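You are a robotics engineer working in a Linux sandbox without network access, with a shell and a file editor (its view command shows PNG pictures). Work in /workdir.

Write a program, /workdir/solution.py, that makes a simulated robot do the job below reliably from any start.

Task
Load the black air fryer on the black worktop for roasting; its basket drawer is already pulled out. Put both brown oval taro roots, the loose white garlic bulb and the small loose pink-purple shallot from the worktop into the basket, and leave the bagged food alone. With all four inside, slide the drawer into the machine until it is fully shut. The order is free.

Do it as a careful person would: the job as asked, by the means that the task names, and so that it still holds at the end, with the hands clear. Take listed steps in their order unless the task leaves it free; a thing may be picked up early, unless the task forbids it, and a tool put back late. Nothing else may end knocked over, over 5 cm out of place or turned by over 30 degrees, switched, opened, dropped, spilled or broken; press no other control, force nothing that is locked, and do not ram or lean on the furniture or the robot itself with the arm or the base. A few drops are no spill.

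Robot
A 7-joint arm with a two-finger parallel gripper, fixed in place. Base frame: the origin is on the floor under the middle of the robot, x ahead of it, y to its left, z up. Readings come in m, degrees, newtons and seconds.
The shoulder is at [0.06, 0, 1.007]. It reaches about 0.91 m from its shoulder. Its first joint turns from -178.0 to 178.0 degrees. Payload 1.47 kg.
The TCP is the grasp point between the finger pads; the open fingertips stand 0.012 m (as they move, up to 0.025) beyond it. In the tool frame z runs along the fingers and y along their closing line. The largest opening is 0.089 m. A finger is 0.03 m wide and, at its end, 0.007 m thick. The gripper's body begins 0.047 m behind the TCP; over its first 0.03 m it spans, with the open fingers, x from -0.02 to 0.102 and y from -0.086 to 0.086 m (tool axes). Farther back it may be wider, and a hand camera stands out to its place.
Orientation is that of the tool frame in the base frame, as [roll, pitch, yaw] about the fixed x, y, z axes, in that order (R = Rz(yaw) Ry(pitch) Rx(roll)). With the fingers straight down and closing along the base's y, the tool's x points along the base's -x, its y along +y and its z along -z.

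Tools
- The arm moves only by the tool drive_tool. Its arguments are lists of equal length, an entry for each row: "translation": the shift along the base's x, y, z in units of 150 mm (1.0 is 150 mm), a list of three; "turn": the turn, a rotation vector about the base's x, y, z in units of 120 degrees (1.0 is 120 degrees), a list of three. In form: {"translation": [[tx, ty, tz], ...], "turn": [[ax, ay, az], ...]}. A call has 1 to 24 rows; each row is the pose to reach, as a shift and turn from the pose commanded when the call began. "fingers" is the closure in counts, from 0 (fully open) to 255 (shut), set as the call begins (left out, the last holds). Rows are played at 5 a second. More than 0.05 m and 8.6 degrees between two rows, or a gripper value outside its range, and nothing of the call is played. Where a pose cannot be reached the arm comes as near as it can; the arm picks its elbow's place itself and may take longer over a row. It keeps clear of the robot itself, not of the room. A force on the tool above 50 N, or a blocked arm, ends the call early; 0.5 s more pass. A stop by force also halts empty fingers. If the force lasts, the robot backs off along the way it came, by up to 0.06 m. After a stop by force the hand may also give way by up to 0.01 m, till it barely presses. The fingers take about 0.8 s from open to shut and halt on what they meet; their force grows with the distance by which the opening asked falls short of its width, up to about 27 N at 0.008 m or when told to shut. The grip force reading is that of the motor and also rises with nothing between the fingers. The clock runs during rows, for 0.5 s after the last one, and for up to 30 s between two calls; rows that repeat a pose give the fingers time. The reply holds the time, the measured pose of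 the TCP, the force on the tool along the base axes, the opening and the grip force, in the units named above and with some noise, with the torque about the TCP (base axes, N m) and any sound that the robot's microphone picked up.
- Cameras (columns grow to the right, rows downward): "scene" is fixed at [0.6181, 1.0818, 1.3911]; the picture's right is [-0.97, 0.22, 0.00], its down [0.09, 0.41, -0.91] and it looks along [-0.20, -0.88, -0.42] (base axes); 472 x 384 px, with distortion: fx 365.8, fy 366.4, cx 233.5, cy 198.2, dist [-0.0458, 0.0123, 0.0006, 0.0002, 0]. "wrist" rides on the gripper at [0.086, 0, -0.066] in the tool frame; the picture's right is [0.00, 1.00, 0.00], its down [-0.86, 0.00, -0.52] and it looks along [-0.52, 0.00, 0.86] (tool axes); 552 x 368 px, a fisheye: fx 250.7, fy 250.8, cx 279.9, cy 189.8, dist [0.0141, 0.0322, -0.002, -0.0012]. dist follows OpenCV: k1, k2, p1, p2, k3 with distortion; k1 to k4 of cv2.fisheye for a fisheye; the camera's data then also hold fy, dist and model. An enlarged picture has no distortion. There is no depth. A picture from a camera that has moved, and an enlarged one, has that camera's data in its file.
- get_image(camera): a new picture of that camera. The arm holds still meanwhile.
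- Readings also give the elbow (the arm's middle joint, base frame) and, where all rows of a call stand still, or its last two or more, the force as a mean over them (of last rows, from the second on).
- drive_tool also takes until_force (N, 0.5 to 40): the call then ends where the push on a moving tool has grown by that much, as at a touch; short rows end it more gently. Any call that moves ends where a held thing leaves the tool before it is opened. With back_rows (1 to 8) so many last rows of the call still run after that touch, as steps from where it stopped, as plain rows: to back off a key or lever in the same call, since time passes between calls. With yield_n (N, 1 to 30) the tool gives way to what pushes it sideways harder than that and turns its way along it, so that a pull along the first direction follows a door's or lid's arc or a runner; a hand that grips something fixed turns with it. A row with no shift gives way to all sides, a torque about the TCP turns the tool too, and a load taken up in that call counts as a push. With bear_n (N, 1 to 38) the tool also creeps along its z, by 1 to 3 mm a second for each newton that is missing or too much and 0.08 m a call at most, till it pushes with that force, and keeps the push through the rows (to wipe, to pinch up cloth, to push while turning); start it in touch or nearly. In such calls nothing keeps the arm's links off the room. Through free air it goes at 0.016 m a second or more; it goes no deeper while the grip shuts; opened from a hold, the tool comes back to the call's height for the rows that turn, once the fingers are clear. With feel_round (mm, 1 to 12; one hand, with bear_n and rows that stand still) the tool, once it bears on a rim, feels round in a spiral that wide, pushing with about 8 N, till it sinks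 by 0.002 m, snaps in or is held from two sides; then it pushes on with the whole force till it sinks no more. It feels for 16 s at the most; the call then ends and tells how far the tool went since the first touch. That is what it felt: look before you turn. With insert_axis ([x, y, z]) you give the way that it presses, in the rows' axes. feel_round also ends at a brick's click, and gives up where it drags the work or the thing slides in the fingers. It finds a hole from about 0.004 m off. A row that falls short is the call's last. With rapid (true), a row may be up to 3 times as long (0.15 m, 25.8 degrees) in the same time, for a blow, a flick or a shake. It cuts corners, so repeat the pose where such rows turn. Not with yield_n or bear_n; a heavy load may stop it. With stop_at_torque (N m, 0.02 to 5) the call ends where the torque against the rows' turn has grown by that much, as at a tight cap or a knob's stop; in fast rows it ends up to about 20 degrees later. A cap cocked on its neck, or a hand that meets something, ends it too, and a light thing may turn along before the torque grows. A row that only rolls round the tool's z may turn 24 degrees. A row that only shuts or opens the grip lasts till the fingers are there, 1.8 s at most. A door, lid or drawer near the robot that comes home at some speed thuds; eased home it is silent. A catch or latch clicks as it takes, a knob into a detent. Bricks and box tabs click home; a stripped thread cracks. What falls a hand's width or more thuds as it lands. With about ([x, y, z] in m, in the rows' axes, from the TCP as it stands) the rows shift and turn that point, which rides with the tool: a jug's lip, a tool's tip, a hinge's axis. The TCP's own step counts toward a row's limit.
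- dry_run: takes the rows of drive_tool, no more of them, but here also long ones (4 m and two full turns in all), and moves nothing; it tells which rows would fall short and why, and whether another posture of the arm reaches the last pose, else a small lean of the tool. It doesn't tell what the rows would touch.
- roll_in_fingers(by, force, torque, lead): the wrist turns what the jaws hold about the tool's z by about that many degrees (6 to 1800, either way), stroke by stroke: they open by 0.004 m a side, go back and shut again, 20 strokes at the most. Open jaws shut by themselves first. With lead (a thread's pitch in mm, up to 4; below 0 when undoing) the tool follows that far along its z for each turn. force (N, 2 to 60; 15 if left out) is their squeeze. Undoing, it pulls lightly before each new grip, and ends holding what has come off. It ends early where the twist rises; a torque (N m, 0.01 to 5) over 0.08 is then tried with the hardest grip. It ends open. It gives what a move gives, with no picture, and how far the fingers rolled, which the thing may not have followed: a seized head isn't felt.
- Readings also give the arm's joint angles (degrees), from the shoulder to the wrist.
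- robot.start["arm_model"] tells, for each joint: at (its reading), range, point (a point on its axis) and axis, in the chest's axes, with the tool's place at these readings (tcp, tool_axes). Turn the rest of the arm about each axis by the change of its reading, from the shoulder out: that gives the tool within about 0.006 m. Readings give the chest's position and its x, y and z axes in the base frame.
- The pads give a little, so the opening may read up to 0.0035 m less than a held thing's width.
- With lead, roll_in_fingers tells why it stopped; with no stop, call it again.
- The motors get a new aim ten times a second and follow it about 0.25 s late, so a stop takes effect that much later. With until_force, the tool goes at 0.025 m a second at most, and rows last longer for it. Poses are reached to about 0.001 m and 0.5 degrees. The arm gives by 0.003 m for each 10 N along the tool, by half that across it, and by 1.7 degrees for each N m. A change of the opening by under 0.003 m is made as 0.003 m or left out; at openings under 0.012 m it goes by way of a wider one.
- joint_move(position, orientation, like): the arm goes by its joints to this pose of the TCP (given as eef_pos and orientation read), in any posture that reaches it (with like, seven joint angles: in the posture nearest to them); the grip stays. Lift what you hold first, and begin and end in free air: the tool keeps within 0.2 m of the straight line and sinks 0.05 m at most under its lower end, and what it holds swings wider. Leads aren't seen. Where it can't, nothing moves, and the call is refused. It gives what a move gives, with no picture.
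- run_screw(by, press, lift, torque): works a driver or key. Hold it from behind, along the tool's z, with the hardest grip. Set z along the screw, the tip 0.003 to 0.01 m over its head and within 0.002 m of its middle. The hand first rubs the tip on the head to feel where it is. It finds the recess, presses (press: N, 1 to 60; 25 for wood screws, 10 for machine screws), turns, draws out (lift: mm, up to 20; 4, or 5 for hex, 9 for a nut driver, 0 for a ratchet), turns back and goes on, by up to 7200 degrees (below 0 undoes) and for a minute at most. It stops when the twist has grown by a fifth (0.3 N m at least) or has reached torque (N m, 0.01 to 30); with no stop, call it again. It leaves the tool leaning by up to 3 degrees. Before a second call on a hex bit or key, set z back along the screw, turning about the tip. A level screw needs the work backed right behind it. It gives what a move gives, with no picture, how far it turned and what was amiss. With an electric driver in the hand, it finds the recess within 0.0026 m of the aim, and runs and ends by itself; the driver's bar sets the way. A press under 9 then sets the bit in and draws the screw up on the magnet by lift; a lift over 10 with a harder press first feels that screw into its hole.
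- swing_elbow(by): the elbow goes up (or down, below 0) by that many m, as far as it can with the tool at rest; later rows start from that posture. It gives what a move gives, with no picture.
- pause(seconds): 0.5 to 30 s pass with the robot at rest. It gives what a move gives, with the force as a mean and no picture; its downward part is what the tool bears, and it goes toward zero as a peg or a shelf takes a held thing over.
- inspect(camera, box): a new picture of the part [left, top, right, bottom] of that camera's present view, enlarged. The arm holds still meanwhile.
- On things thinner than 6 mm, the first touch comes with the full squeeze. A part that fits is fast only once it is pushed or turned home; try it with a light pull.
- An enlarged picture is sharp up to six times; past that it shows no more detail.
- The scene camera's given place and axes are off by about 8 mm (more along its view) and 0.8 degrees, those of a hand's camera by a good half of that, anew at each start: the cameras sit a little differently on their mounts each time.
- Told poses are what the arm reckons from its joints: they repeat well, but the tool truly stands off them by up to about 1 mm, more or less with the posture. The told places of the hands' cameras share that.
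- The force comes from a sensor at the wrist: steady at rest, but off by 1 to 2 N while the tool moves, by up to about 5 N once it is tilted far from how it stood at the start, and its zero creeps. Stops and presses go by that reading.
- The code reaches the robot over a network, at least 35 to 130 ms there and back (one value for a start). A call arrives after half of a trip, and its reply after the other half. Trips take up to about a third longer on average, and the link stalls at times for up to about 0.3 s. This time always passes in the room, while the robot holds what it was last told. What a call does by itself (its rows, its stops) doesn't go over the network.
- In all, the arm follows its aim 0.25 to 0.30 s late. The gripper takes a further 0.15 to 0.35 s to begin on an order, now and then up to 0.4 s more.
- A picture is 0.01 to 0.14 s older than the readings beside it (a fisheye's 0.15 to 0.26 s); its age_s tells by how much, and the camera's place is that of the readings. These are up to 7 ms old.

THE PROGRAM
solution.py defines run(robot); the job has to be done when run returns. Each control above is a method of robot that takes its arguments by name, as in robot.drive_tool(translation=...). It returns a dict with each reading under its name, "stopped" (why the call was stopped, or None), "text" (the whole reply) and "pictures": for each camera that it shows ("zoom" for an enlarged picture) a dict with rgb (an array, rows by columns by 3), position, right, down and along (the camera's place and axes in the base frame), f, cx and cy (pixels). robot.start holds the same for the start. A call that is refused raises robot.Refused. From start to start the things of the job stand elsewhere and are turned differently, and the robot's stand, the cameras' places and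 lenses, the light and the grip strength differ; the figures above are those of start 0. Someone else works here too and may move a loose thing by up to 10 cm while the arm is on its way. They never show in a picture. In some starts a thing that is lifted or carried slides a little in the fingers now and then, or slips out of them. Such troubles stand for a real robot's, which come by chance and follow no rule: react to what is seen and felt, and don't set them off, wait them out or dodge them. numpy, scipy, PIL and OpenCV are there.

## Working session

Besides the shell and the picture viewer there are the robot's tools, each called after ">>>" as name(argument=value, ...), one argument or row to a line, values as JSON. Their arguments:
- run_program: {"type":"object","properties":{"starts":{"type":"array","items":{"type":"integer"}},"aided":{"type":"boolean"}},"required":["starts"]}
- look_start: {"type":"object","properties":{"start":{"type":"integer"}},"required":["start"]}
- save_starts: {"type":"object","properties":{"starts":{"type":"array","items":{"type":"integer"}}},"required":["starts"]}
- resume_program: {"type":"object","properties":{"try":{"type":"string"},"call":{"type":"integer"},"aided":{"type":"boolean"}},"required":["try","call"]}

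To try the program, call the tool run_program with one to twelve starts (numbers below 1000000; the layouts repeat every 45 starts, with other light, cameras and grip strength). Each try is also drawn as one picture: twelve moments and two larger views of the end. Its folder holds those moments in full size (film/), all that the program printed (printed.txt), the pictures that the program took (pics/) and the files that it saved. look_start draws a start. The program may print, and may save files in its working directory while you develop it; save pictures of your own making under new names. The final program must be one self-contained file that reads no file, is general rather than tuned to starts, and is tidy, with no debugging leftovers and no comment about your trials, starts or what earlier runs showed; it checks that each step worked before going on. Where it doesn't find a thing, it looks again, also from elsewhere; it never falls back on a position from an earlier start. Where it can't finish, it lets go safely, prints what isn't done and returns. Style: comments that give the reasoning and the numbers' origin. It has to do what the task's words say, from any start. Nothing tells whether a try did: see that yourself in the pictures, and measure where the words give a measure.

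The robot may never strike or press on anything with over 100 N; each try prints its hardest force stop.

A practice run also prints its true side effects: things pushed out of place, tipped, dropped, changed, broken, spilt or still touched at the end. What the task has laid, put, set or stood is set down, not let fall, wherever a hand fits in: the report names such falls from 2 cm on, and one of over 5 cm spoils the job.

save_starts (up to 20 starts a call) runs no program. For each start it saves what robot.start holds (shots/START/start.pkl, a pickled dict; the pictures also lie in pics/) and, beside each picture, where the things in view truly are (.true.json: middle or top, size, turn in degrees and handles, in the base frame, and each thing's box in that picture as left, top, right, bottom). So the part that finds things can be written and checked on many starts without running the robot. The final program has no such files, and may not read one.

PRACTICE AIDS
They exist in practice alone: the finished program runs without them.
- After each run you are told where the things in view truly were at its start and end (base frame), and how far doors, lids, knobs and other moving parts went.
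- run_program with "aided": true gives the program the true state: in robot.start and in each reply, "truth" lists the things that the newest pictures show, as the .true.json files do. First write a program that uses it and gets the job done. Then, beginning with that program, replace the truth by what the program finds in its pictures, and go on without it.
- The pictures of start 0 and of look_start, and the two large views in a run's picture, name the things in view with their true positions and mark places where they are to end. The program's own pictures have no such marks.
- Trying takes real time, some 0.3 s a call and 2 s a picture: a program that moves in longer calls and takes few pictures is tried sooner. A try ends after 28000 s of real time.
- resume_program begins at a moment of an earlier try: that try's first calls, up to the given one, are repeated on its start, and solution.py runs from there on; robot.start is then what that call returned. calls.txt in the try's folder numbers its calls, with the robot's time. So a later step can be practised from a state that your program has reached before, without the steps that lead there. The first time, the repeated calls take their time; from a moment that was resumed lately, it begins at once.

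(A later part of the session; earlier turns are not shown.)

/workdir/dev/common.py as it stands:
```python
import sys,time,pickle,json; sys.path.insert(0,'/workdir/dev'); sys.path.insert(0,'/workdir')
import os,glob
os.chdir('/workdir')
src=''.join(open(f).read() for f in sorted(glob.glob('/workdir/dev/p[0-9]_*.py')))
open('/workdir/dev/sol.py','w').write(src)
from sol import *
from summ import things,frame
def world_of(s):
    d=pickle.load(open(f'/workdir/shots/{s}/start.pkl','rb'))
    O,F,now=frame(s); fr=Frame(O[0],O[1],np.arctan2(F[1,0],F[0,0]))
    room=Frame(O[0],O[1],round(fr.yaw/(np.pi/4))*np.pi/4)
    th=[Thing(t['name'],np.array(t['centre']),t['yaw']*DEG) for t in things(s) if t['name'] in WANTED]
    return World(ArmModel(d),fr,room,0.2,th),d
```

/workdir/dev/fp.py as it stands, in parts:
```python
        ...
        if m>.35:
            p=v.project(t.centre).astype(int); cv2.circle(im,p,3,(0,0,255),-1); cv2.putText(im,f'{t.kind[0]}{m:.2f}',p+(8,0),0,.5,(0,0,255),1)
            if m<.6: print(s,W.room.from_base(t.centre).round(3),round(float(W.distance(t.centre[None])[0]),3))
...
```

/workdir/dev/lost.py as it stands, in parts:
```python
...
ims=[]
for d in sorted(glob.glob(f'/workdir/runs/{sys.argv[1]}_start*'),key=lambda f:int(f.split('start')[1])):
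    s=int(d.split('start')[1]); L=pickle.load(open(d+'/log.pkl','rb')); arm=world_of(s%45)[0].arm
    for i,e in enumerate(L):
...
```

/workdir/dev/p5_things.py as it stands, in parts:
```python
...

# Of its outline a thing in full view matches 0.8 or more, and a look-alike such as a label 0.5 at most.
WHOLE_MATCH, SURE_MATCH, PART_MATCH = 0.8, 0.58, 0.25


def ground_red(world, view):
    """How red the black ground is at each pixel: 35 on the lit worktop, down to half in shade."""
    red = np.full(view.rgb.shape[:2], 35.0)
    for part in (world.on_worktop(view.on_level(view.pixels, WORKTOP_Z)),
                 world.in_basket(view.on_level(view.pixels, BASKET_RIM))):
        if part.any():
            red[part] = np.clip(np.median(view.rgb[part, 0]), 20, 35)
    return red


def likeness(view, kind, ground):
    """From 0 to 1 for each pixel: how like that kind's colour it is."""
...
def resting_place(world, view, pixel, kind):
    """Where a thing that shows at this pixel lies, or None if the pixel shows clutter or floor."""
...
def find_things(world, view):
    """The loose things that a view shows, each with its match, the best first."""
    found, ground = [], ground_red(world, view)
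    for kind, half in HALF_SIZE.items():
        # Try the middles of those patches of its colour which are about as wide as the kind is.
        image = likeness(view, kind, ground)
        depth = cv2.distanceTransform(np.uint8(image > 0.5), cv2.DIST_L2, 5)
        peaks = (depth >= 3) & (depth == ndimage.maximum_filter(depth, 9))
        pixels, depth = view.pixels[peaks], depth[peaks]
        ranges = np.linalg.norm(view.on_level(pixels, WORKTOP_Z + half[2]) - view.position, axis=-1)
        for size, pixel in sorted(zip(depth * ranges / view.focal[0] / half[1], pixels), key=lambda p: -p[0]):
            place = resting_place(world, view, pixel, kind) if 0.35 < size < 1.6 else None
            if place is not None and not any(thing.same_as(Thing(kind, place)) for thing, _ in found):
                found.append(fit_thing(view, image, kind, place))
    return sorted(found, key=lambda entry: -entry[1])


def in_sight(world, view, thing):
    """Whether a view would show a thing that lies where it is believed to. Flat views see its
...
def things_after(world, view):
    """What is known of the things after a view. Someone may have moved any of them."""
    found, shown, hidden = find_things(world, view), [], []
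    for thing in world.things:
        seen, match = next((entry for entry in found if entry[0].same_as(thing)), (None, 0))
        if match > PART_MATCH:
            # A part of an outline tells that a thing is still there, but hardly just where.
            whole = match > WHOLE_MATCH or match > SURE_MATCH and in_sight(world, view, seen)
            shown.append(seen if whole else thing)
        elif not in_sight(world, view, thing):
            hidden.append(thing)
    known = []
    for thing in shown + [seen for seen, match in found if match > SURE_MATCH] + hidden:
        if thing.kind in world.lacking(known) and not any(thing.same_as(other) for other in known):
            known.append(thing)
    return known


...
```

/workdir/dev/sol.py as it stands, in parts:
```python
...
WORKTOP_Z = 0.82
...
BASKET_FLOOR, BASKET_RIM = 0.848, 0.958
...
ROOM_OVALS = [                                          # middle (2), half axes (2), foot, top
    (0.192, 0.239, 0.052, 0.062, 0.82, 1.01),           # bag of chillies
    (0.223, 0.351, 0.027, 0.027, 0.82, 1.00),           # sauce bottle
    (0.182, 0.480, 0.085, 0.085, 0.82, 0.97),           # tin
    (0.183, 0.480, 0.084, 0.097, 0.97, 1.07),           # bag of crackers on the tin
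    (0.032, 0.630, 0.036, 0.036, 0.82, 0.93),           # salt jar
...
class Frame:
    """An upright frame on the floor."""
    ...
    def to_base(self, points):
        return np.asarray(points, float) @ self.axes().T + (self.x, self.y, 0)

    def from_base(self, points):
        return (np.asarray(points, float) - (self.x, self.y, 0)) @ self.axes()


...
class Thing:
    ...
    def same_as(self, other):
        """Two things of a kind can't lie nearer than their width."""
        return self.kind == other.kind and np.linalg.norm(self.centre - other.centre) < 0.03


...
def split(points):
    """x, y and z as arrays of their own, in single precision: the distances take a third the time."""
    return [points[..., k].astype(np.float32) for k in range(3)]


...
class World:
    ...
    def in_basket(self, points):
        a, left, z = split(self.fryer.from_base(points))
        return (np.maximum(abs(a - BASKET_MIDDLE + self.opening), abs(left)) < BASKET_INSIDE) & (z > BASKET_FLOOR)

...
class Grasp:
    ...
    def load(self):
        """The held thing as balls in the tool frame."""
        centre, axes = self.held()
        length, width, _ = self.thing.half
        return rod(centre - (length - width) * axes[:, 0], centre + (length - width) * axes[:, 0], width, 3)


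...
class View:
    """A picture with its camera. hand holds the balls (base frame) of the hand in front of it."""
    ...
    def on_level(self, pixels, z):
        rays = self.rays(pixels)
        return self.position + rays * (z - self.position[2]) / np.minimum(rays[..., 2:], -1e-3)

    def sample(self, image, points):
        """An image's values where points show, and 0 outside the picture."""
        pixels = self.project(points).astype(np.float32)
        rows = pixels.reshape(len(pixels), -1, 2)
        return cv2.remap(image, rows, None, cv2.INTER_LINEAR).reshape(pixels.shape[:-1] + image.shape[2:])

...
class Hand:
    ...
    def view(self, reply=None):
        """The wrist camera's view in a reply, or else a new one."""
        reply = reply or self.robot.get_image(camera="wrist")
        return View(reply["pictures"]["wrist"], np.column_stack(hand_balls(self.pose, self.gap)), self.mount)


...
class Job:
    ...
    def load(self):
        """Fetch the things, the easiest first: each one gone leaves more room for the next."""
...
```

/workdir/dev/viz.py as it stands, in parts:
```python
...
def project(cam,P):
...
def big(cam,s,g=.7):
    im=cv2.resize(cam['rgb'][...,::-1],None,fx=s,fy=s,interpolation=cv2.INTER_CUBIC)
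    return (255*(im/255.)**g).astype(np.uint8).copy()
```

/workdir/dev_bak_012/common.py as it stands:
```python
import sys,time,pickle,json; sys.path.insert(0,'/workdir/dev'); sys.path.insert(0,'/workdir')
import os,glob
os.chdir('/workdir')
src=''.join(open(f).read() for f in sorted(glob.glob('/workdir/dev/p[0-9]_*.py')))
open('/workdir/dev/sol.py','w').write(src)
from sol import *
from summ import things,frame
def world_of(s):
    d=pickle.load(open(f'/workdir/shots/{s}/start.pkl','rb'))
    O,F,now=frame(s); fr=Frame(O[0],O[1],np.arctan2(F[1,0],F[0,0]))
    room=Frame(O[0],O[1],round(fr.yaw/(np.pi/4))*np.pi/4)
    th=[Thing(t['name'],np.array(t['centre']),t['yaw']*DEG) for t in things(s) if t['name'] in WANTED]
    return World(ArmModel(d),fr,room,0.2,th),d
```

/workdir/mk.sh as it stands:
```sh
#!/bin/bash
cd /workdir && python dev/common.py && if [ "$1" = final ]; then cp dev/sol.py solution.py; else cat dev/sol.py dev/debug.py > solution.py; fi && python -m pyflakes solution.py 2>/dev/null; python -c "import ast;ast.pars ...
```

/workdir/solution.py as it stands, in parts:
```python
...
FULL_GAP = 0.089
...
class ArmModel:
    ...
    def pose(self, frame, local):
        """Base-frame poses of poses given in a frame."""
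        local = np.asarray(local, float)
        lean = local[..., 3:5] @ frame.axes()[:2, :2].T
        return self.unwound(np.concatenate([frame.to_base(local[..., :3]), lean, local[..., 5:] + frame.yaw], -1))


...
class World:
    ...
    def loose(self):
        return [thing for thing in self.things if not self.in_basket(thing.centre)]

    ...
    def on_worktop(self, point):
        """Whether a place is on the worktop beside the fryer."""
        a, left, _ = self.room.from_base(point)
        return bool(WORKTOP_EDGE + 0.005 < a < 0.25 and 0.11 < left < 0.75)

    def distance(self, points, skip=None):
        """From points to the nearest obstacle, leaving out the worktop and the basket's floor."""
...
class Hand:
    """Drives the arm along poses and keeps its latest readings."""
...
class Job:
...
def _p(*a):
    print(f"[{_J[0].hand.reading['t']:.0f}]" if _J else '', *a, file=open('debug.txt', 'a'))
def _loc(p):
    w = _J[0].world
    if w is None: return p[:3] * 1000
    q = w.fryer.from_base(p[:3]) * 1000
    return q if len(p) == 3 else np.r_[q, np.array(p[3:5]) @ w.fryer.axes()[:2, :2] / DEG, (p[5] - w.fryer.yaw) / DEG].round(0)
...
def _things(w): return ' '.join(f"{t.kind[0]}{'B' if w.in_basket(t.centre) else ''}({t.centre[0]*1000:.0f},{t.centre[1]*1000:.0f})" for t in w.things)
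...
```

View /workdir/v/a.png

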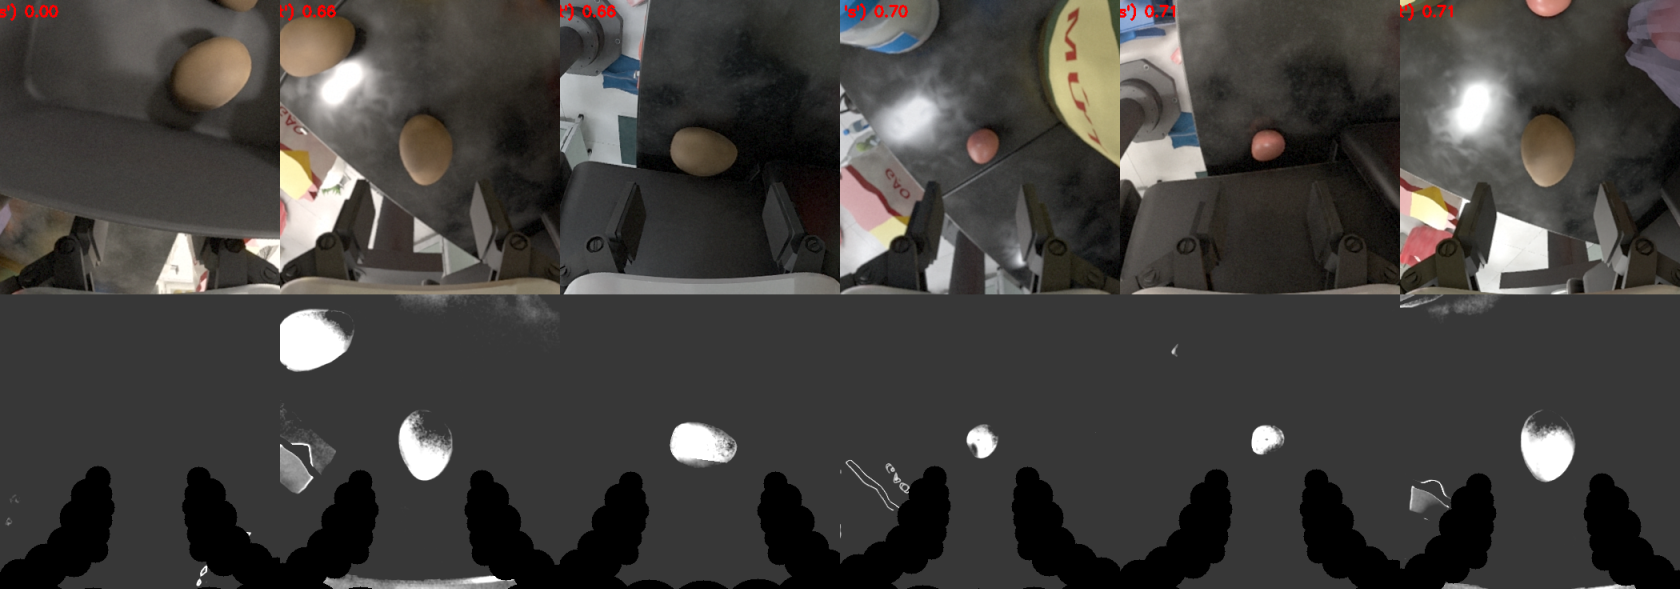

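```bash
cd /workdir && export OMP_NUM_THREADS=1; python - <<'E'
def edit(p,*pairs):
    s=open(p).read()
    for a,b in pairs:
        assert s.count(a)==1,(p,a,s.count(a))
        s=s.replace(a,b)
    open(p,'w').write(s)
edit('dev/p5_things.py',
('''# Of its outline a thing in full view matches 0.8 or more, and a look-alike such as a label 0.5 at most.
WHOLE_MATCH, SURE_MATCH, PART_MATCH = 0.8, 0.58, 0.25
''','''# Of its outline a thing in full view matches 0.8 or more, one half in shade 0.65, and a look-alike
# such as the lamp's glare on the worktop 0.55 at most.
WHOLE_MATCH, SURE_MATCH, PART_MATCH = 0.8, 0.6, 0.25
'''),
('''    return sorted(found, key=lambda entry: -entry[1])
''','''    return [(thing, match) for thing, match in sorted(found, key=lambda entry: -entry[1])
            if resting_place(world, view, view.project(thing.centre), thing.kind) is not None]
'''),
('''    found, shown, hidden = find_things(world, view), [], []
    for thing in world.things:
        seen, match = next((entry for entry in found if entry[0].same_as(thing)), (None, 0))
        if match > PART_MATCH:
            # A part of an outline tells that a thing is still there, but hardly just where.
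            whole = match > WHOLE_MATCH or match > SURE_MATCH and in_sight(world, view, seen)
            shown.append(seen if whole else thing)
        elif not in_sight(world, view, thing):
            hidden.append(thing)
    known = []
    for thing in shown + [seen for seen, match in found if match > SURE_MATCH] + hidden:
''','''    found, claims = find_things(world, view), []
    for thing in world.things:
        seen, match = next((entry for entry in found if entry[0].same_as(thing)), (None, 0))
        if match > PART_MATCH or not in_sight(world, view, thing):
            # A part of an outline tells that a thing is still there, but hardly just where.
            whole = match > WHOLE_MATCH or match > SURE_MATCH and in_sight(world, view, seen)
            claims.append((seen if whole else thing, max(match, WHOLE_MATCH)))
    claims += [(seen, match) for seen, match in found if match > SURE_MATCH]
    # Where a kind has too many, what is out of sight on the worktop is the likeliest to have moved.
    known = []
    for thing, _ in sorted(claims, key=lambda claim: (-claim[1], not world.in_basket(claim[0].centre))):
'''),
)
E
python dev/tmatch.py; python dev/lost.py 013; python dev/lost.py 011; cat > dev/clut.py <<'E'
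from common import *
from viz import big
ims=[]
for d in sorted(glob.glob(f'/workdir/runs/{sys.argv[1]}_start*'),key=lambda f:int(f.split('start')[1])):
    L=pickle.load(open(d+'/log.pkl','rb')); k=max(i for i,e in enumerate(L) if np.linalg.norm(e['pose'][:3]-L[3]['pose'][:3])<.03); e=L[k]; w=e['world']
    v=View(e['picture'],e['hand'],e['mount']); im=big(e['picture'],1,.7).copy(); R=Frame(*w['room']); an=np.linspace(0,2*np.pi,30)
    for a,l,ha,hl,foot,top in ROOM_OVALS:
        for z in (foot,top): cv2.polylines(im,[np.int32(v.project(R.to_base(np.c_[a+ha*np.cos(an),l+hl*np.sin(an),z+0*an])))],True,(0,255,0),1)
    cv2.putText(im,d.split('start')[1],(5,130),0,.8,(0,0,255),2); ims.append(cv2.resize(im[100:],None,fx=.75,fy=.75,interpolation=cv2.INTER_AREA))
while len(ims)%4: ims.append(ims[0]*0)
cv2.imwrite('v/a.png',np.vstack([np.hstack(ims[i:i+4]) for i in range(0,len(ims),4)]))
E
python dev/clut.py 013
```

```text
48 top 0.94 basket 4 0.91 err 2.1 5.1 false [(0.42, g, 2), (0.39, g, 6)]
54 top 0.91 basket 4 0.87 err 2.6 5.0 false [(0.47, g, 16)]
60 top 0.86 basket 4 0.91 err 1.7 4.4 false [(0.39, g, 11), (0.38, gB, 8)]
63 top 0.93 basket 4 0.94 err 2.9 5.4 false [(0.48, g, 16), (0.42, g, 29)]
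70 top 0.95 basket 4 0.93 err 1.7 4.7 false [(0.56, g, 18), (0.52, g, 11)]
71 top 0.91 basket 4 0.85 err 3.3 6.0 false [(0.38, g, 21)]
76 top 0.91 basket 4 0.93 err 2.4 5.5 false [(0.41, g, 4), (0.38, g, 13)]
79 top 0.90 basket 4 0.88 err 3.0 6.9 false [(0.47, g, 17), (0.38, g, 25)]
101 top 0.96 basket 4 0.94 err 1.9 3.9 false [(0.43, g, 10), (0.40, g, 4)]
106 top 0.97 basket 4 0.91 err 2.9 5.4 false [(0.49, g, 11), (0.33, g, 5)]
113 top 0.94 basket 4 0.98 err 2.0 4.0 false [(0.37, g, 4), (0.33, t, 8)]
114 top 0.96 basket 4 0.90 err 2.4 6.7 false [(0.46, g, 8), (0.43, g, 20)]
119 top 0.92 basket 4 0.91 err 1.8 4.1 false [(0.44, g, 13), (0.34, g, 17)]
121 top 0.93 basket 4 0.93 err 1.7 3.3 false [(0.41, g, 5), (0.36, t, 7)]
127 top 0.95 basket 4 0.94 err 1.9 4.2 false [(0.48, g, 11), (0.43, g, 23)]
131 top 0.89 basket 4 0.90 err 2.5 5.5 false [(0.40, g, 14)]
91 top 0.92 basket 4 0.88 err 1.5 2.8 false [(0.42, g, 7), (0.36, g, 5)]
92 top 0.96 basket 4 0.95 err 2.0 6.3 false [(0.46, g, 6), (0.42, g, 17)]
94 top 0.89 basket 4 0.92 err 1.9 3.8 false [(0.54, g, 14), (0.48, gB, 8)]
95 top 0.89 basket 4 0.96 err 2.0 4.7 false [(0.37, g, 9), (0.37, g, 9)]
```

View /workdir/v/a.png

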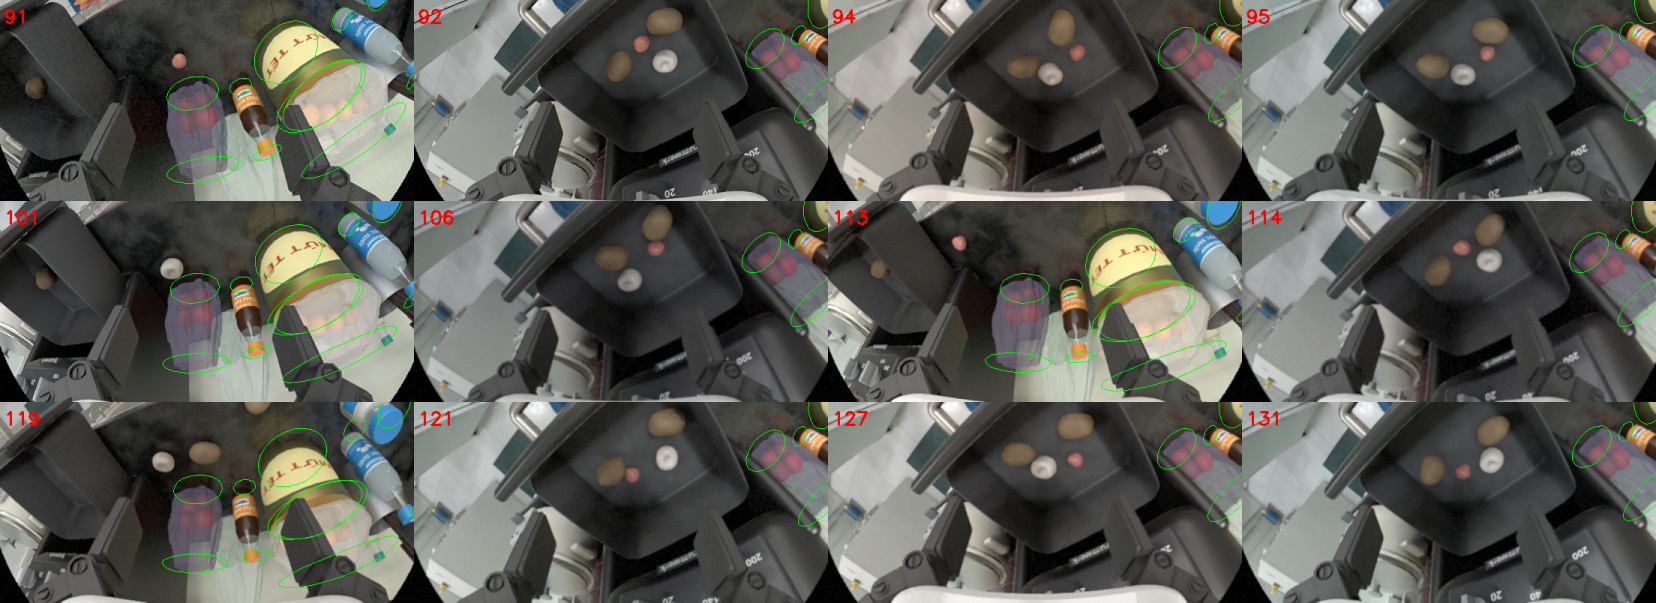

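```bash
cd /workdir && cat > dev/faults.py <<'E'


# ===== practice only: faults of my own making, to exercise the recovery code =====
_F = {}
_play0 = Hand.play
def _fplay(h, rows, **o):
    j = _J[0]
    if 'rng' not in _F: _F.update(rng=np.random.default_rng(int(abs(h.robot.start['eef_pos'][0]*1e4+h.robot.start['pictures']['scene']['f']*10))), takes=0, seen=None, plan=None)
    rng = _F['rng']
    if j.grasp is not None and 'fingers' not in o:
        if _F['seen'] is not j.grasp:
            _F['seen'] = j.grasp; _F['takes'] += 1; _F['call'] = 0
            _F['plan'] = {1: rng.choice([0, 1]), 3: 1}.get(_F['takes'])
        else: _F['call'] += 1
        if _F['plan'] == _F['call']:
            k = max(1, int(len(rows) * rng.uniform(.3, 1)))
            _play0(h, rows[:k], **o); _play0(h, h.pose[None], fingers=int(255 * (1 - min(h.gap + .014, FULL_GAP) / FULL_GAP)))
            _p('FAULT drop', j.grasp.thing.kind, _loc(h.pose)); h.reading['stopped'] = 'emulated'
            return False
    return _play0(h, rows, **o)
Hand.play = _fplay
_plan_grasp0 = plan_grasp
_look0 = Job.look_round
def _flook(j):
    _look0(j); _F['looks'] = _F.get('looks', 0) + 1
    if _F['looks'] == 2:
        for t in j.world.loose():
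            for _ in range(50):
                c = t.centre + np.r_[_F['rng'].uniform(-.07, .07, 2), 0]
                if j.world.on_worktop(c) and j.world.distance(c[None], t)[0] > .04: t.centre = c; break
        _p('FAULT belief', _things(j.world))
Job.look_round = _flook
_run1 = run
def run(robot):
    _F.clear(); _run1(robot)
E
./mk.sh && cat dev/faults.py >> solution.py
```

```text
1367 solution.py
```

>>> run_program(
  starts=[141,142,145,147,148,149],
  aided=true,
)

```text
start 141: the program ran to its end; ended at 298 s after 170 calls; force stops 0; side effects: taro on the floor; taro was dropped, not set down; taro was dropped, not set down; taro root was let fall 19 cm into its place; taro root was let fall 81 cm into its place; picture: runs/014_start141/film.png
truly, at the start (base frame, m): taro root middle [0.522, 0.285, 0.841], turned -63.0 degrees; air fryer basket top [0.54, 0.09, 0.848], turned -90.0 degrees; taro root middle [0.529, 0.615, 0.841], turned 80.0 degrees; garlic bulb middle [0.633, 0.315, 0.837], turned -106.0 degrees; shallot middle [0.518, 0.522, 0.833], turned 179.0 degrees; air fryer drawer middle [0.458, 0.09, 0.911], slid to 0.2 (shut 0.0, open 0.2); air fryer timer dial middle [0.587, 0.038, 1.103], turned to 0.0 degrees (shut 0.0, open 240.0); air fryer heat dial middle [0.587, 0.142, 1.103], turned to 0.0 degrees (shut 0.0, open 230.0); rice cooker lid middle [0.595, -0.212, 1.004], turned -90.0 degrees; rice cooker lever middle [0.47, -0.212, 0.891], slid to -0.0 (shut 0.0, open 0.016); air fryer middle [0.749, 0.09, 1.01], turned -90.0 degrees; rice cooker pot middle [0.595, -0.212, 0.923], turned -90.0 degrees; rice cooker middle [0.589, -0.212, 0.895], turned -90.0 degrees
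truly, at the end (base frame, m): taro root middle [0.616, 0.028, 0.865], turned 58.0 degrees; taro root middle [0.371, 0.397, 0.019], turned -88.0 degrees; air fryer drawer middle [0.459, 0.09, 0.911], slid to 0.1988 (shut 0.0, open 0.2); air fryer heat dial middle [0.587, 0.142, 1.103], turned to 0.0 degrees (shut 0.0, open 230.0); air fryer timer dial middle [0.587, 0.038, 1.103], turned to 0.0 degrees (shut 0.0, open 240.0); air fryer middle [0.749, 0.09, 1.01], turned -90.0 degrees
truly, parts that move: air fryer drawer slides from 0 (shut) to 200 (open) mm: 200 at the start, 198.6 to 200 on the way, 198.8 at the end; air fryer timer dial turns from 0 (shut) to 240 (open) degrees: 0 at the start, 0 to 0 on the way, 0 at the end; air fryer heat dial turns from 0 (shut) to 230 (open) degrees: 0 at the start, 0 to 0 on the way, 0 at the end; rice cooker lever slides from 0 (shut) to 16 (open) mm: -0 at the start, -0 to -0 on the way, -0 at the end
The taro root slipped out of the fingers.
The taro root slipped out of the fingers.
Not done: not in the basket: taro root; the drawer is left open

start 142: the program ran to its end; ended at 230 s after 125 calls; force stops 0; side effects: none; picture: runs/014_start142/film.png
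truly, at the start (base frame, m): taro root middle [0.523, 0.31, 0.841], turned -57.0 degrees; air fryer basket top [0.54, 0.09, 0.848], turned -90.0 degrees; taro root middle [0.558, 0.589, 0.841], turned -159.0 degrees; garlic bulb middle [0.628, 0.369, 0.837], turned 40.0 degrees; shallot middle [0.579, 0.462, 0.833], turned -38.0 degrees; air fryer drawer middle [0.458, 0.09, 0.911], slid to 0.2 (shut 0.0, open 0.2); air fryer timer dial middle [0.587, 0.038, 1.103], turned to 0.0 degrees (shut 0.0, open 240.0); air fryer heat dial middle [0.587, 0.142, 1.103], turned to 0.0 degrees (shut 0.0, open 230.0); market bag middle [0.544, 0.217, 1.665], turned -90.0 degrees; rice cooker lid middle [0.595, -0.212, 1.004], turned -90.0 degrees; air fryer middle [0.749, 0.09, 1.01], turned -90.0 degrees; rice cooker lever middle [0.47, -0.212, 0.891], slid to -0.0 (shut 0.0, open 0.016)
truly, at the end (base frame, m): air fryer drawer middle [0.658, 0.09, 0.911], slid to 0.0 (shut 0.0, open 0.2); air fryer heat dial middle [0.588, 0.142, 1.103], turned to 0.0 degrees (shut 0.0, open 230.0); air fryer timer dial middle [0.587, 0.038, 1.103], turned to 0.0 degrees (shut 0.0, open 240.0); air fryer middle [0.749, 0.09, 1.01], turned -90.0 degrees
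truly, parts that move: air fryer drawer slides from 0 (shut) to 200 (open) mm: 200 at the start, -0 to 200 on the way, 0 at the end; air fryer timer dial turns from 0 (shut) to 240 (open) degrees: 0 at the start, 0 to 0 on the way, 0 at the end; air fryer heat dial turns from 0 (shut) to 230 (open) degrees: 0 at the start, 0 to 0 on the way, 0 at the end; rice cooker lever slides from 0 (shut) to 16 (open) mm: -0 at the start, -0 to -0 on the way, -0 at the end
The taro root slipped out of the fingers.
The garlic bulb slipped out of the fingers.
Done: the four things are in the basket and the drawer is shut.

start 145: the program ran to its end; ended at 290 s after 140 calls; force stops 0; side effects: none; picture: runs/014_start145/film.png
truly, at the start (base frame, m): taro root middle [0.539, 0.309, 0.841], turned -111.0 degrees; air fryer basket top [0.54, 0.09, 0.848], turned -90.0 degrees; taro root middle [0.534, 0.488, 0.841], turned -159.0 degrees; garlic bulb middle [0.541, 0.397, 0.837], turned 115.0 degrees; shallot middle [0.505, 0.559, 0.833], turned -153.0 degrees; air fryer drawer middle [0.458, 0.09, 0.911], slid to 0.2 (shut 0.0, open 0.2); air fryer timer dial middle [0.587, 0.038, 1.103], turned to 0.0 degrees (shut 0.0, open 240.0); air fryer heat dial middle [0.587, 0.142, 1.103], turned to 0.0 degrees (shut 0.0, open 230.0); market bag middle [0.544, 0.217, 1.665], turned -90.0 degrees; rice cooker lid middle [0.595, -0.212, 1.004], turned -90.0 degrees; air fryer middle [0.749, 0.09, 1.01], turned -90.0 degrees; rice cooker lever middle [0.47, -0.212, 0.891], slid to -0.0 (shut 0.0, open 0.016)
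truly, at the end (base frame, m): air fryer drawer middle [0.658, 0.09, 0.911], slid to 0.0 (shut 0.0, open 0.2); air fryer heat dial middle [0.588, 0.142, 1.103], turned to 0.0 degrees (shut 0.0, open 230.0); air fryer timer dial middle [0.588, 0.038, 1.103], turned to 0.0 degrees (shut 0.0, open 240.0); air fryer middle [0.749, 0.09, 1.01], turned -90.0 degrees
truly, parts that move: air fryer drawer slides from 0 (shut) to 200 (open) mm: 200 at the start, -0 to 200 on the way, 0 at the end; air fryer timer dial turns from 0 (shut) to 240 (open) degrees: 0 at the start, 0 to 0 on the way, 0 at the end; air fryer heat dial turns from 0 (shut) to 230 (open) degrees: 0 at the start, 0 to 0 on the way, 0 at the end; rice cooker lever slides from 0 (shut) to 16 (open) mm: -0 at the start, -0 to -0 on the way, -0 at the end
The garlic bulb slipped out of the fingers.
The taro root slipped out of the fingers.
Done: the four things are in the basket and the drawer is shut.

start 147: the program ran to its end; ended at 281 s after 149 calls; force stops 0; side effects: none; picture: runs/014_start147/film.png
truly, at the start (base frame, m): taro root middle [0.491, 0.34, 0.841], turned 74.0 degrees; taro root middle [0.517, 0.496, 0.841], turned -105.0 degrees; garlic bulb middle [0.6, 0.431, 0.837], turned 97.0 degrees; shallot middle [0.45, 0.548, 0.833], turned -92.0 degrees; air fryer drawer middle [0.419, 0.093, 0.911], slid to 0.1881 (shut 0.0, open 0.2); air fryer heat dial middle [0.537, 0.144, 1.103], turned to 0.0 degrees (shut 0.0, open 230.0)
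truly, at the end (base frame, m): air fryer drawer middle [0.608, 0.091, 0.911], slid to 0.0 (shut 0.0, open 0.2); air fryer heat dial middle [0.537, 0.144, 1.103], turned to 0.0 degrees (shut 0.0, open 230.0); air fryer timer dial middle [0.537, 0.04, 1.103], turned to 0.0 degrees (shut 0.0, open 240.0); air fryer middle [0.698, 0.091, 1.01], turned -90.0 degrees
truly, parts that move: air fryer drawer slides from 0 (shut) to 200 (open) mm: 188.1 at the start, -0 to 188.4 on the way, 0 at the end; air fryer heat dial turns from 0 (shut) to 230 (open) degrees: 0 at the start, 0 to 0 on the way, 0 at the end; air fryer timer dial turns from 0 (shut) to 240 (open) degrees: 0 at the start, 0 to 0 on the way, 0 at the end; rice cooker lever slides from 0 (shut) to 16 (open) mm: -0 at the start, -0 to -0 on the way, -0 at the end
The shallot slipped out of the fingers.
The taro root slipped out of the fingers.
Done: the four things are in the basket and the drawer is shut.

start 148: the program ran to its end; ended at 385 s after 217 calls; force stops 0; side effects: shallot was dropped, not set down; shallot was let fall 12 cm into its place; picture: runs/014_start148/film.png
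truly, at the start (base frame, m): taro root middle [0.141, 0.546, 0.841], turned 180.0 degrees; taro root middle [-0.016, 0.718, 0.841], turned -168.0 degrees; garlic bulb middle [0.047, 0.592, 0.837], turned -132.0 degrees; shallot middle [0.032, 0.661, 0.833], turned -65.0 degrees; air fryer drawer middle [0.225, 0.352, 0.911], slid to 0.2 (shut 0.0, open 0.2); air fryer heat dial middle [0.28, 0.48, 1.103], turned to 0.0 degrees (shut 0.0, open 230.0)
truly, at the end (base frame, m): taro root middle [0.31, 0.351, 0.869], turned 109.0 degrees; air fryer drawer middle [0.225, 0.352, 0.911], slid to 0.1999 (shut 0.0, open 0.2); air fryer heat dial middle [0.28, 0.48, 1.103], turned to 0.0 degrees (shut 0.0, open 230.0); air fryer timer dial middle [0.353, 0.407, 1.103], turned to 0.0 degrees (shut 0.0, open 240.0); air fryer middle [0.43, 0.558, 1.01], turned -45.0 degrees
truly, parts that move: air fryer drawer slides from 0 (shut) to 200 (open) mm: 200 at the start, 199.8 to 200 on the way, 199.9 at the end; air fryer heat dial turns from 0 (shut) to 230 (open) degrees: 0 at the start, 0 to 0 on the way, 0 at the end; air fryer timer dial turns from 0 (shut) to 240 (open) degrees: 0 at the start, 0 to 0 on the way, 0 at the end; rice cooker lever slides from 0 (shut) to 16 (open) mm: -0 at the start, -0 to -0 on the way, -0 at the end
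The garlic bulb slipped out of the fingers.
The shallot slipped out of the fingers.
Not done: not in the basket: shallot; the drawer is left open

start 149: the program ran to its end; ended at 411 s after 224 calls; force stops 0; side effects: garlic was dropped, not set down; garlic bulb was let fall 19 cm into its place; picture: runs/014_start149/film.png
truly, at the start (base frame, m): taro root middle [0.461, 0.369, 0.841], turned 178.0 degrees; air fryer basket top [0.511, 0.1, 0.848], turned -92.0 degrees; taro root middle [0.47, 0.45, 0.841], turned -90.0 degrees; garlic bulb middle [0.538, 0.481, 0.837], turned -2.0 degrees; shallot middle [0.485, 0.519, 0.833], turned -85.0 degrees; air fryer drawer middle [0.429, 0.103, 0.911], slid to 0.1775 (shut 0.0, open 0.2); air fryer heat dial middle [0.537, 0.151, 1.103], turned to 0.0 degrees (shut 0.0, open 230.0); air fryer timer dial middle [0.533, 0.047, 1.103], turned to 0.0 degrees (shut 0.0, open 240.0); market bag middle [0.494, 0.217, 1.665], turned -90.0 degrees
truly, at the end (base frame, m): taro root middle [0.468, 0.039, 0.869], turned -56.0 degrees; air fryer drawer middle [0.406, 0.104, 0.911], slid to 0.2 (shut 0.0, open 0.2); air fryer heat dial middle [0.537, 0.151, 1.103], turned to 0.0 degrees (shut 0.0, open 230.0); air fryer timer dial middle [0.533, 0.047, 1.103], turned to 0.0 degrees (shut 0.0, open 240.0); air fryer middle [0.696, 0.093, 1.01], turned -92.0 degrees
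truly, parts that move: air fryer drawer slides from 0 (shut) to 200 (open) mm: 177.5 at the start, 177.5 to 200 on the way, 200 at the end; air fryer heat dial turns from 0 (shut) to 230 (open) degrees: 0 at the start, 0 to 0 on the way, 0 at the end; air fryer timer dial turns from 0 (shut) to 240 (open) degrees: 0 at the start, 0 to 0 on the way, 0 at the end; rice cooker lever slides from 0 (shut) to 16 (open) mm: -0 at the start, -0 to -0 on the way, -0 at the end
The garlic bulb slipped out of the fingers.
The garlic bulb slipped out of the fingers.
Not done: not in the basket: garlic bulb; the drawer is left open
```

```bash
cd /workdir; ./mk.sh; for s in 141 142 145 147 148 149; do echo == $s; grep -v " view\| short\|set_down" runs/014_start$s/debug.txt | cut -c1-150 | sed 's/ \+/ /g'; done
```

```text
1367 solution.py
== 141
[34] survey [540.6 93. 0.5] room [546.6 93.1 -0.3] 0.196 mount [ 1.3 2. -0.4] [-0.4 -0.1 -0.1]
[49] aim taro root room0 18 room 16 width 46 pose [-18. 197. 846. 0. 0. 112.] moved [1.9 0.6]
[61] take True gap 0.0459
[67] heard thud [ -76. -3. 1079. -5. 11. 120.]
[67] FAULT drop taro root [ -76. -3. 1079. -5. 11. 120.]
[78] FAULT belief t(578,574) s(505,456) tB(613,28) g(570,272)
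[84] aim shallot room0 75 None
[84] take False gap 0.0479
[94] aim shallot room0 23 room 25 width 28 pose [-20. 432. 848. -1. 0. 180.] moved [ 0.3 -0.2]
[106] take True gap 0.0277
[141] aim taro root room0 17 room 16 width 46 pose [-10. 519. 854. -12. -10. 78.] moved [ 0. -1.6]
[153] take True gap 0.0445
[158] heard thud [ -30. 163. 1043. -5. 12. 50.]
[158] FAULT drop taro root [ -30. 163. 1043. -5. 12. 50.]
[160] heard thud [ -30. 163. 1043. -5. 12. 50.]
[218] aim garlic bulb room0 16 room 16 width 46 pose [ 91. 227. 851. -16. 16. 133.] moved [-0.2 -2.5]
[229] take True gap 0.0473
[298] end
== 142
[24] survey [548.2 90.5 -0.3] room [549.6 90.5 -0.1] 0.2 mount [0.2 2.1 3.7] [-0. 0.2 0.2]
[39] aim taro root room0 44 room 44 width 46 pose [-26. 223. 846. 0. 0. 122.] moved [ 0.9 -0.1]
[50] take True gap 0.0456
[56] heard thud [ -73. -40. 1052. -4. 10. 118.]
[56] FAULT drop taro root [ -73. -40. 1052. -4. 10. 118.]
[68] FAULT belief t(558,592) g(606,413) s(531,394) tB(574,58)
[73] aim garlic bulb room0 16 None
[73] take False gap 0.0636
[83] aim shallot room0 30 room 37 width 28 pose [ 29. 373. 848. -0. -1. 151.] moved [ 0.9 -0.5]
[84] tight route -0 to [ 29. 372. 918. -0. -1. 151.]
[96] take True gap 0.0276
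[130] aim garlic bulb room0 17 room 17 width 46 pose [ 78. 280. 849. -4. 7. 112.] moved [-0.2 -1. ]
[142] take True gap 0.0467
[148] heard thud [ -66. 85. 1063. -3. -2. 123.]
[148] FAULT drop garlic bulb [ -66. 85. 1063. -3. -2. 123.]
[164] aim taro root room0 47 room 41 width 46 pose [ 7. 498. 855. -7. -15. 196.] moved [1.2 0.6]
[176] take True gap 0.0428
[225] push_home True 0
[230] shut 0
[230] end
== 145
[26] survey [540.6 91.2 0.4] room [547.6 91.2 -0.2] 0.198 mount [-0. -0.4 -2.8] [-0.6 -0. 0.6]
[41] aim garlic bulb room0 40 room 37 width 46 pose [ 1. 305. 846. 0. 0. 105.] moved [1.1 0.1]
[54] FAULT drop garlic bulb [ 2. 305. 916. 0. -0. 105.]
[55] take False gap 0.0
[61] FAULT belief g(522,378) t(574,338) t(564,520) s(520,613)
[66] aim garlic bulb room0 20 room 23 width 46 pose [ -2. 299. 846. 0. 0. 122.] moved [15.1 11.8]
[79] take True gap 0.0476
[116] aim taro root room0 23 room 24 width 46 pose [ 1. 220. 846. 0. 0. 71.] moved [2.8 1.9]
[128] take True gap 0.0452
[138] heard thud [ -77. 52. 1089. -8. -6. -112.]
[138] FAULT drop taro root [ -77. 52. 1089. -8. -6. -112.]
[164] aim shallot room0 17 room 16 width 29 pose [-32. 467. 849. -1. -4. 57.] moved [ 1.2 -0.5]
[176] take True gap 0.0281
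[224] aim taro root room0 72 room 72 width 46 pose [ -5. 398. 846. 0. 0. 198.] moved [-0. -0.5]
[236] take True gap 0.0447
[284] push_home True 0
[290] shut 0
[290] end
== 147
[24] survey [497.9 89.7 -0.9] room [496.9 89.7 -0.5] 0.19 mount [ 1.3 4.8 -0.5] [-0.1 -0.6 0.3]
[39] aim shallot room0 28 room 25 width 28 pose [-52. 456. 848. 0. 0. 98.] moved [ 1.8 -2.4]
[50] take True gap 0.0276
[54] heard thud [ -10. 280. 1015. -15. 0. 118.]
[54] FAULT drop shallot [ -10. 280. 1015. -15. 0. 118.]
[66] FAULT belief t(507,336) g(563,374) s(639,427) t(450,431)
[73] aim taro root room0 43 None
[73] take False gap 0.0636
[85] aim garlic bulb room0 16 room 16 width 46 pose [ 99. 339. 848. -4. -1. 110.] moved [ 0.5 -0.6]
[97] take True gap 0.0448
[131] aim taro root room0 39 room 34 width 46 pose [ -9. 247. 846. 0. 1. 82.] moved [3.5 0.5]
[142] take True gap 0.0464
[151] heard thud [-118. 90. 1073. -6. -11. -72.]
[151] FAULT drop taro root [-118. 90. 1073. -6. -11. -72.]
[174] aim taro root room0 16 room 16 width 46 pose [ 14. 405. 849. -5. 2. 81.] moved [ 0.7 -2.5]
[185] take True gap 0.0468
[221] aim shallot room0 17 room 17 width 30 pose [ 82. 388. 851. -15. -9. 209.] moved [-1.4 1.4]
[233] take True gap 0.0284
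[275] push_home True 0.0005784050834203858
[281] shut 0
[281] end
== 148
[24] survey [289.3 414.6 44.6] room [291.4 416.7 45. ] 0.2 mount [ 2.7 2.1 10.4] [-0.9 -0.3 0.1]
[39] aim garlic bulb room0 22 room 23 width 46 pose [-46. 295. 846. 0. 0. 104.] moved [-0.2 0.8]
[50] FAULT drop garlic bulb [-46. 295. 892. 0. -0. 103.]
[52] take False gap 0.0
[58] FAULT belief t(110,536) t(-32,771) s(101,688) g(18,635)
[63] aim garlic bulb room0 43 None
[63] take False gap 0.0636
[73] aim garlic bulb room0 27 room 28 width 46 pose [ -9. 300. 846. 0. 0. 108.] moved [0. 0.4]
[84] take True gap 0.0392
[119] aim shallot room0 35 room 35 width 28 pose [ -8. 357. 848. 0. 0. 88.] moved [-0.2 1.2]
[131] take True gap 0.028
[136] heard thud [ -52. 100. 1015. -7. -8. 110.]
[136] FAULT drop shallot [ -52. 100. 1015. -7. -8. 110.]
[195] aim taro root room0 51 room 51 width 46 pose [ -2. 430. 849. -4. -5. 143.] moved [-0.1 1.1]
[207] take True gap 0.0444
[286] aim taro root room0 16 room 16 width 46 pose [-13. 199. 848. 1. 2. 137.] moved [-3.2 2.6]
[298] take True gap 0.0452
[385] end
== 149
[25] survey [494.6 101.4 -2.2] room [499.6 101.2 -0.2] 0.178 mount [ 0. -2.5 -3.7] [-0.3 0. 0.1]
[49] draw_out 0.2 [493.6 101.4]
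[60] aim garlic bulb room0 16 room 17 width 46 pose [ 31. 382. 846. 0. 0. 158.] moved [1. 0.1]
[72] FAULT drop garlic bulb [ 30. 382. 870. -0. 0. 158.]
[74] take False gap 0.0
[80] FAULT belief t(531,387) t(484,310) g(508,463) s(530,529)
[86] aim garlic bulb room0 27 None
[86] take False gap 0.064
[98] aim taro root room0 21 room 21 width 46 pose [-37. 348. 846. 0. 0. 86.] moved [ 0.8 -0.9]
[109] take True gap 0.0444
[146] aim garlic bulb room0 25 room 25 width 46 pose [ 29. 396. 846. 0. 0. 159.] moved [0.8 0.4]
[157] take True gap 0.0412
[163] heard thud [ -47. 31. 1081. -16. 1. 168.]
[163] FAULT drop garlic bulb [ -47. 31. 1081. -16. 1. 168.]
[224] aim shallot room0 20 room 19 width 31 pose [-24. 417. 848. 0. 0. 39.] moved [ 1.6 -1. ]
[236] take True gap 0.0304
[318] aim taro root room0 62 room 60 width 46 pose [-46. 266. 847. -1. 0. 183.] moved [-3.2 0.6]
[330] take True gap 0.0452
[411] end
```

```bash
cd /workdir && cat > dev/f2.py <<'E'
from common import *
from viz import big
ims=[]
for s,kind in ((148,'shallot'),(149,'garlic bulb')):
    L=pickle.load(open(f'runs/014_start{s}/log.pkl','rb')); w=L[-1]['world']; F=Frame(*w['fryer'])
    for i,e in enumerate(L):
        for t in e['truth'] or []:
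            if t.get('name')==kind and e['t']>136 and i%3==0: print(s,i,e['t'],F.from_base(t.get('middle',t.get('centre'))).round(3))
    K=[i for i,e in enumerate(L) if abs(e['pose'][2]-1.1)<.002 and abs(F.from_base(e['pose'][:3])[1])<.03][-2:]
    for k in K:
        e=L[k]; im=big(e['picture'],1,.6).copy(); v=View(e['picture'],e['hand'],e['mount']); W=World(None,F,Frame(*w['room']),w['opening'],[])
        for t,m in find_things(W,v):
            p=v.project(t.centre).astype(int); cv2.putText(im,f'{t.kind[0]}{m:.2f}',p+(8,0),0,.5,(0,0,255),1)
        ims.append(im)
cv2.imwrite('v/a.png',np.vstack([np.hstack(ims[i:i+2]) for i in range(0,len(ims),2)]))
E
python dev/f2.py
```

```text
148 18 151.2 [0.019 0.104 0.861]
148 21 168.0 [0.019 0.104 0.861]
148 24 180.9 [0.019 0.104 0.861]
148 27 234.6 [0.019 0.104 0.861]
148 30 248.2 [0.019 0.104 0.861]
148 33 266.1 [0.019 0.104 0.861]
148 36 278.4 [0.019 0.104 0.861]
148 39 341.8 [0.019 0.104 0.861]
148 42 357.1 [0.019 0.104 0.861]
148 45 372.3 [0.019 0.104 0.861]
149 15 140.0 [0.029 0.395 0.837]
149 18 172.9 [-0.09   0.09   0.867]
149 21 188.6 [-0.09   0.09   0.867]
149 24 204.6 [-0.09   0.09   0.867]
149 27 223.8 [-0.09   0.09   0.867]
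149 30 273.1 [-0.09   0.09   0.867]
149 33 290.3 [-0.09   0.09   0.867]
149 36 304.2 [-0.09   0.09   0.867]
149 39 361.4 [-0.09   0.09   0.867]
149 42 375.9 [-0.09   0.09   0.867]
149 45 393.4 [-0.09   0.09   0.867]
149 48 406.5 [-0.09   0.09   0.867]
```

View /workdir/v/a.png

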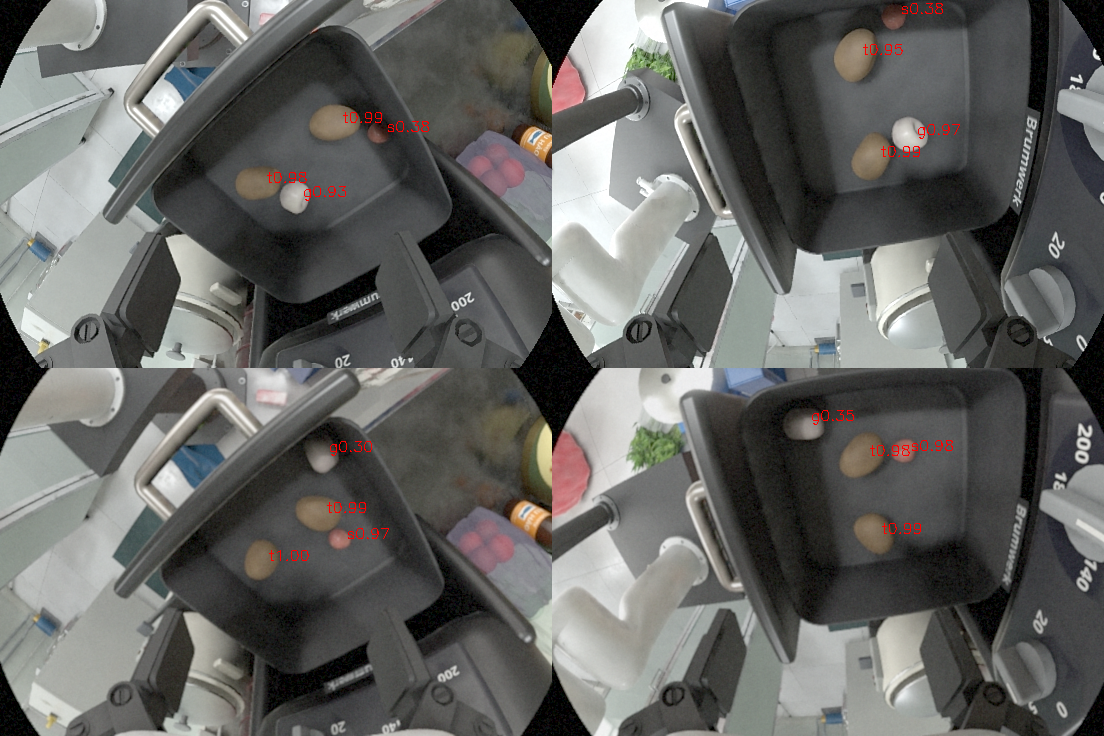

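```bash
cd /workdir && export OMP_NUM_THREADS=1; python - <<'E'
def edit(p,*pairs):
    s=open(p).read()
    for a,b in pairs:
        assert s.count(a)==1,(p,a,s.count(a))
        s=s.replace(a,b)
    open(p,'w').write(s)
edit('dev/p5_things.py',
('''    """How red the black ground is at each pixel: 35 on the lit worktop, down to half in shade."""
    red = np.full(view.rgb.shape[:2], 35.0)
    for part in (world.on_worktop(view.on_level(view.pixels, WORKTOP_Z)),
                 world.in_basket(view.on_level(view.pixels, BASKET_RIM))):
        if part.any():
            red[part] = np.clip(np.median(view.rgb[part, 0]), 20, 35)
    return red
''','''    """How red the black ground is at each pixel: 35 on the lit worktop, 10 by the basket's walls."""
    red = np.full(view.rgb.shape[:2], 35.0)
    worktop = world.on_worktop(view.on_level(view.pixels, WORKTOP_Z))
    basket = world.in_basket(view.on_level(view.pixels, BASKET_RIM))
    if worktop.any():
        red[worktop] = np.clip(np.median(view.rgb[worktop, 0]), 20, 35)
    if basket.any():
        near = cv2.medianBlur(view.rgb[..., 0].copy(), 75)[basket]      # twice a thing's width
        red[basket] = np.clip(near, 8, np.median(view.rgb[basket, 0]) + 1)
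    return red
'''))
E
cat >> dev/f2.py <<'E'
ims=[]
for s,kind in ((148,'shallot'),(149,'garlic bulb')):
    L=pickle.load(open(f'runs/014_start{s}/log.pkl','rb')); w=L[-1]['world']; F=Frame(*w['fryer'])
    K=[i for i,e in enumerate(L) if abs(e['pose'][2]-1.1)<.002 and abs(F.from_base(e['pose'][:3])[1])<.03][-2:]
    for k in K:
        e=L[k]; v=View(e['picture'],e['hand'],e['mount']); W=World(None,F,Frame(*w['room']),w['opening'],[]); g=ground_red(W,v)
        f=find_things(W,v); print([(t.kind[0],round(float(m),2)) for t,m in f])
        t=[t for t,m in f if t.kind==kind][0]; p=v.project(t.centre); print(v.sample(cv2.GaussianBlur(v.rgb,(0,0),2),t.centre[None]),v.sample(np.float32(g),t.centre[None]))
        a=cv2.getRectSubPix(big(e['picture'],1,.5),(100,100),tuple(p)); b=cv2.getRectSubPix(np.uint8(255*likeness(v,kind,g)),(100,100),tuple(p))
        ims.append(cv2.resize(np.vstack([a,cv2.cvtColor(b,cv2.COLOR_GRAY2BGR)]),None,fx=2.5,fy=2.5))
cv2.imwrite('v/a.png',np.hstack(ims))
E
python dev/f2.py | tail -8
```

```text
[('t', 0.99), ('t', 0.98), ('g', 0.92), ('s', 0.44)]
[[33 17 14]] [21.]
[('t', 0.99), ('g', 0.97), ('t', 0.95), ('s', 0.45)]
[[39 20 16]] [19.]
[('t', 0.99), ('t', 0.99), ('s', 0.97), ('g', 0.33)]
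[[59 55 49]] [19.]
[('t', 0.99), ('t', 0.98), ('s', 0.98), ('g', 0.5)]
[[78 72 67]] [14.0078125]
```

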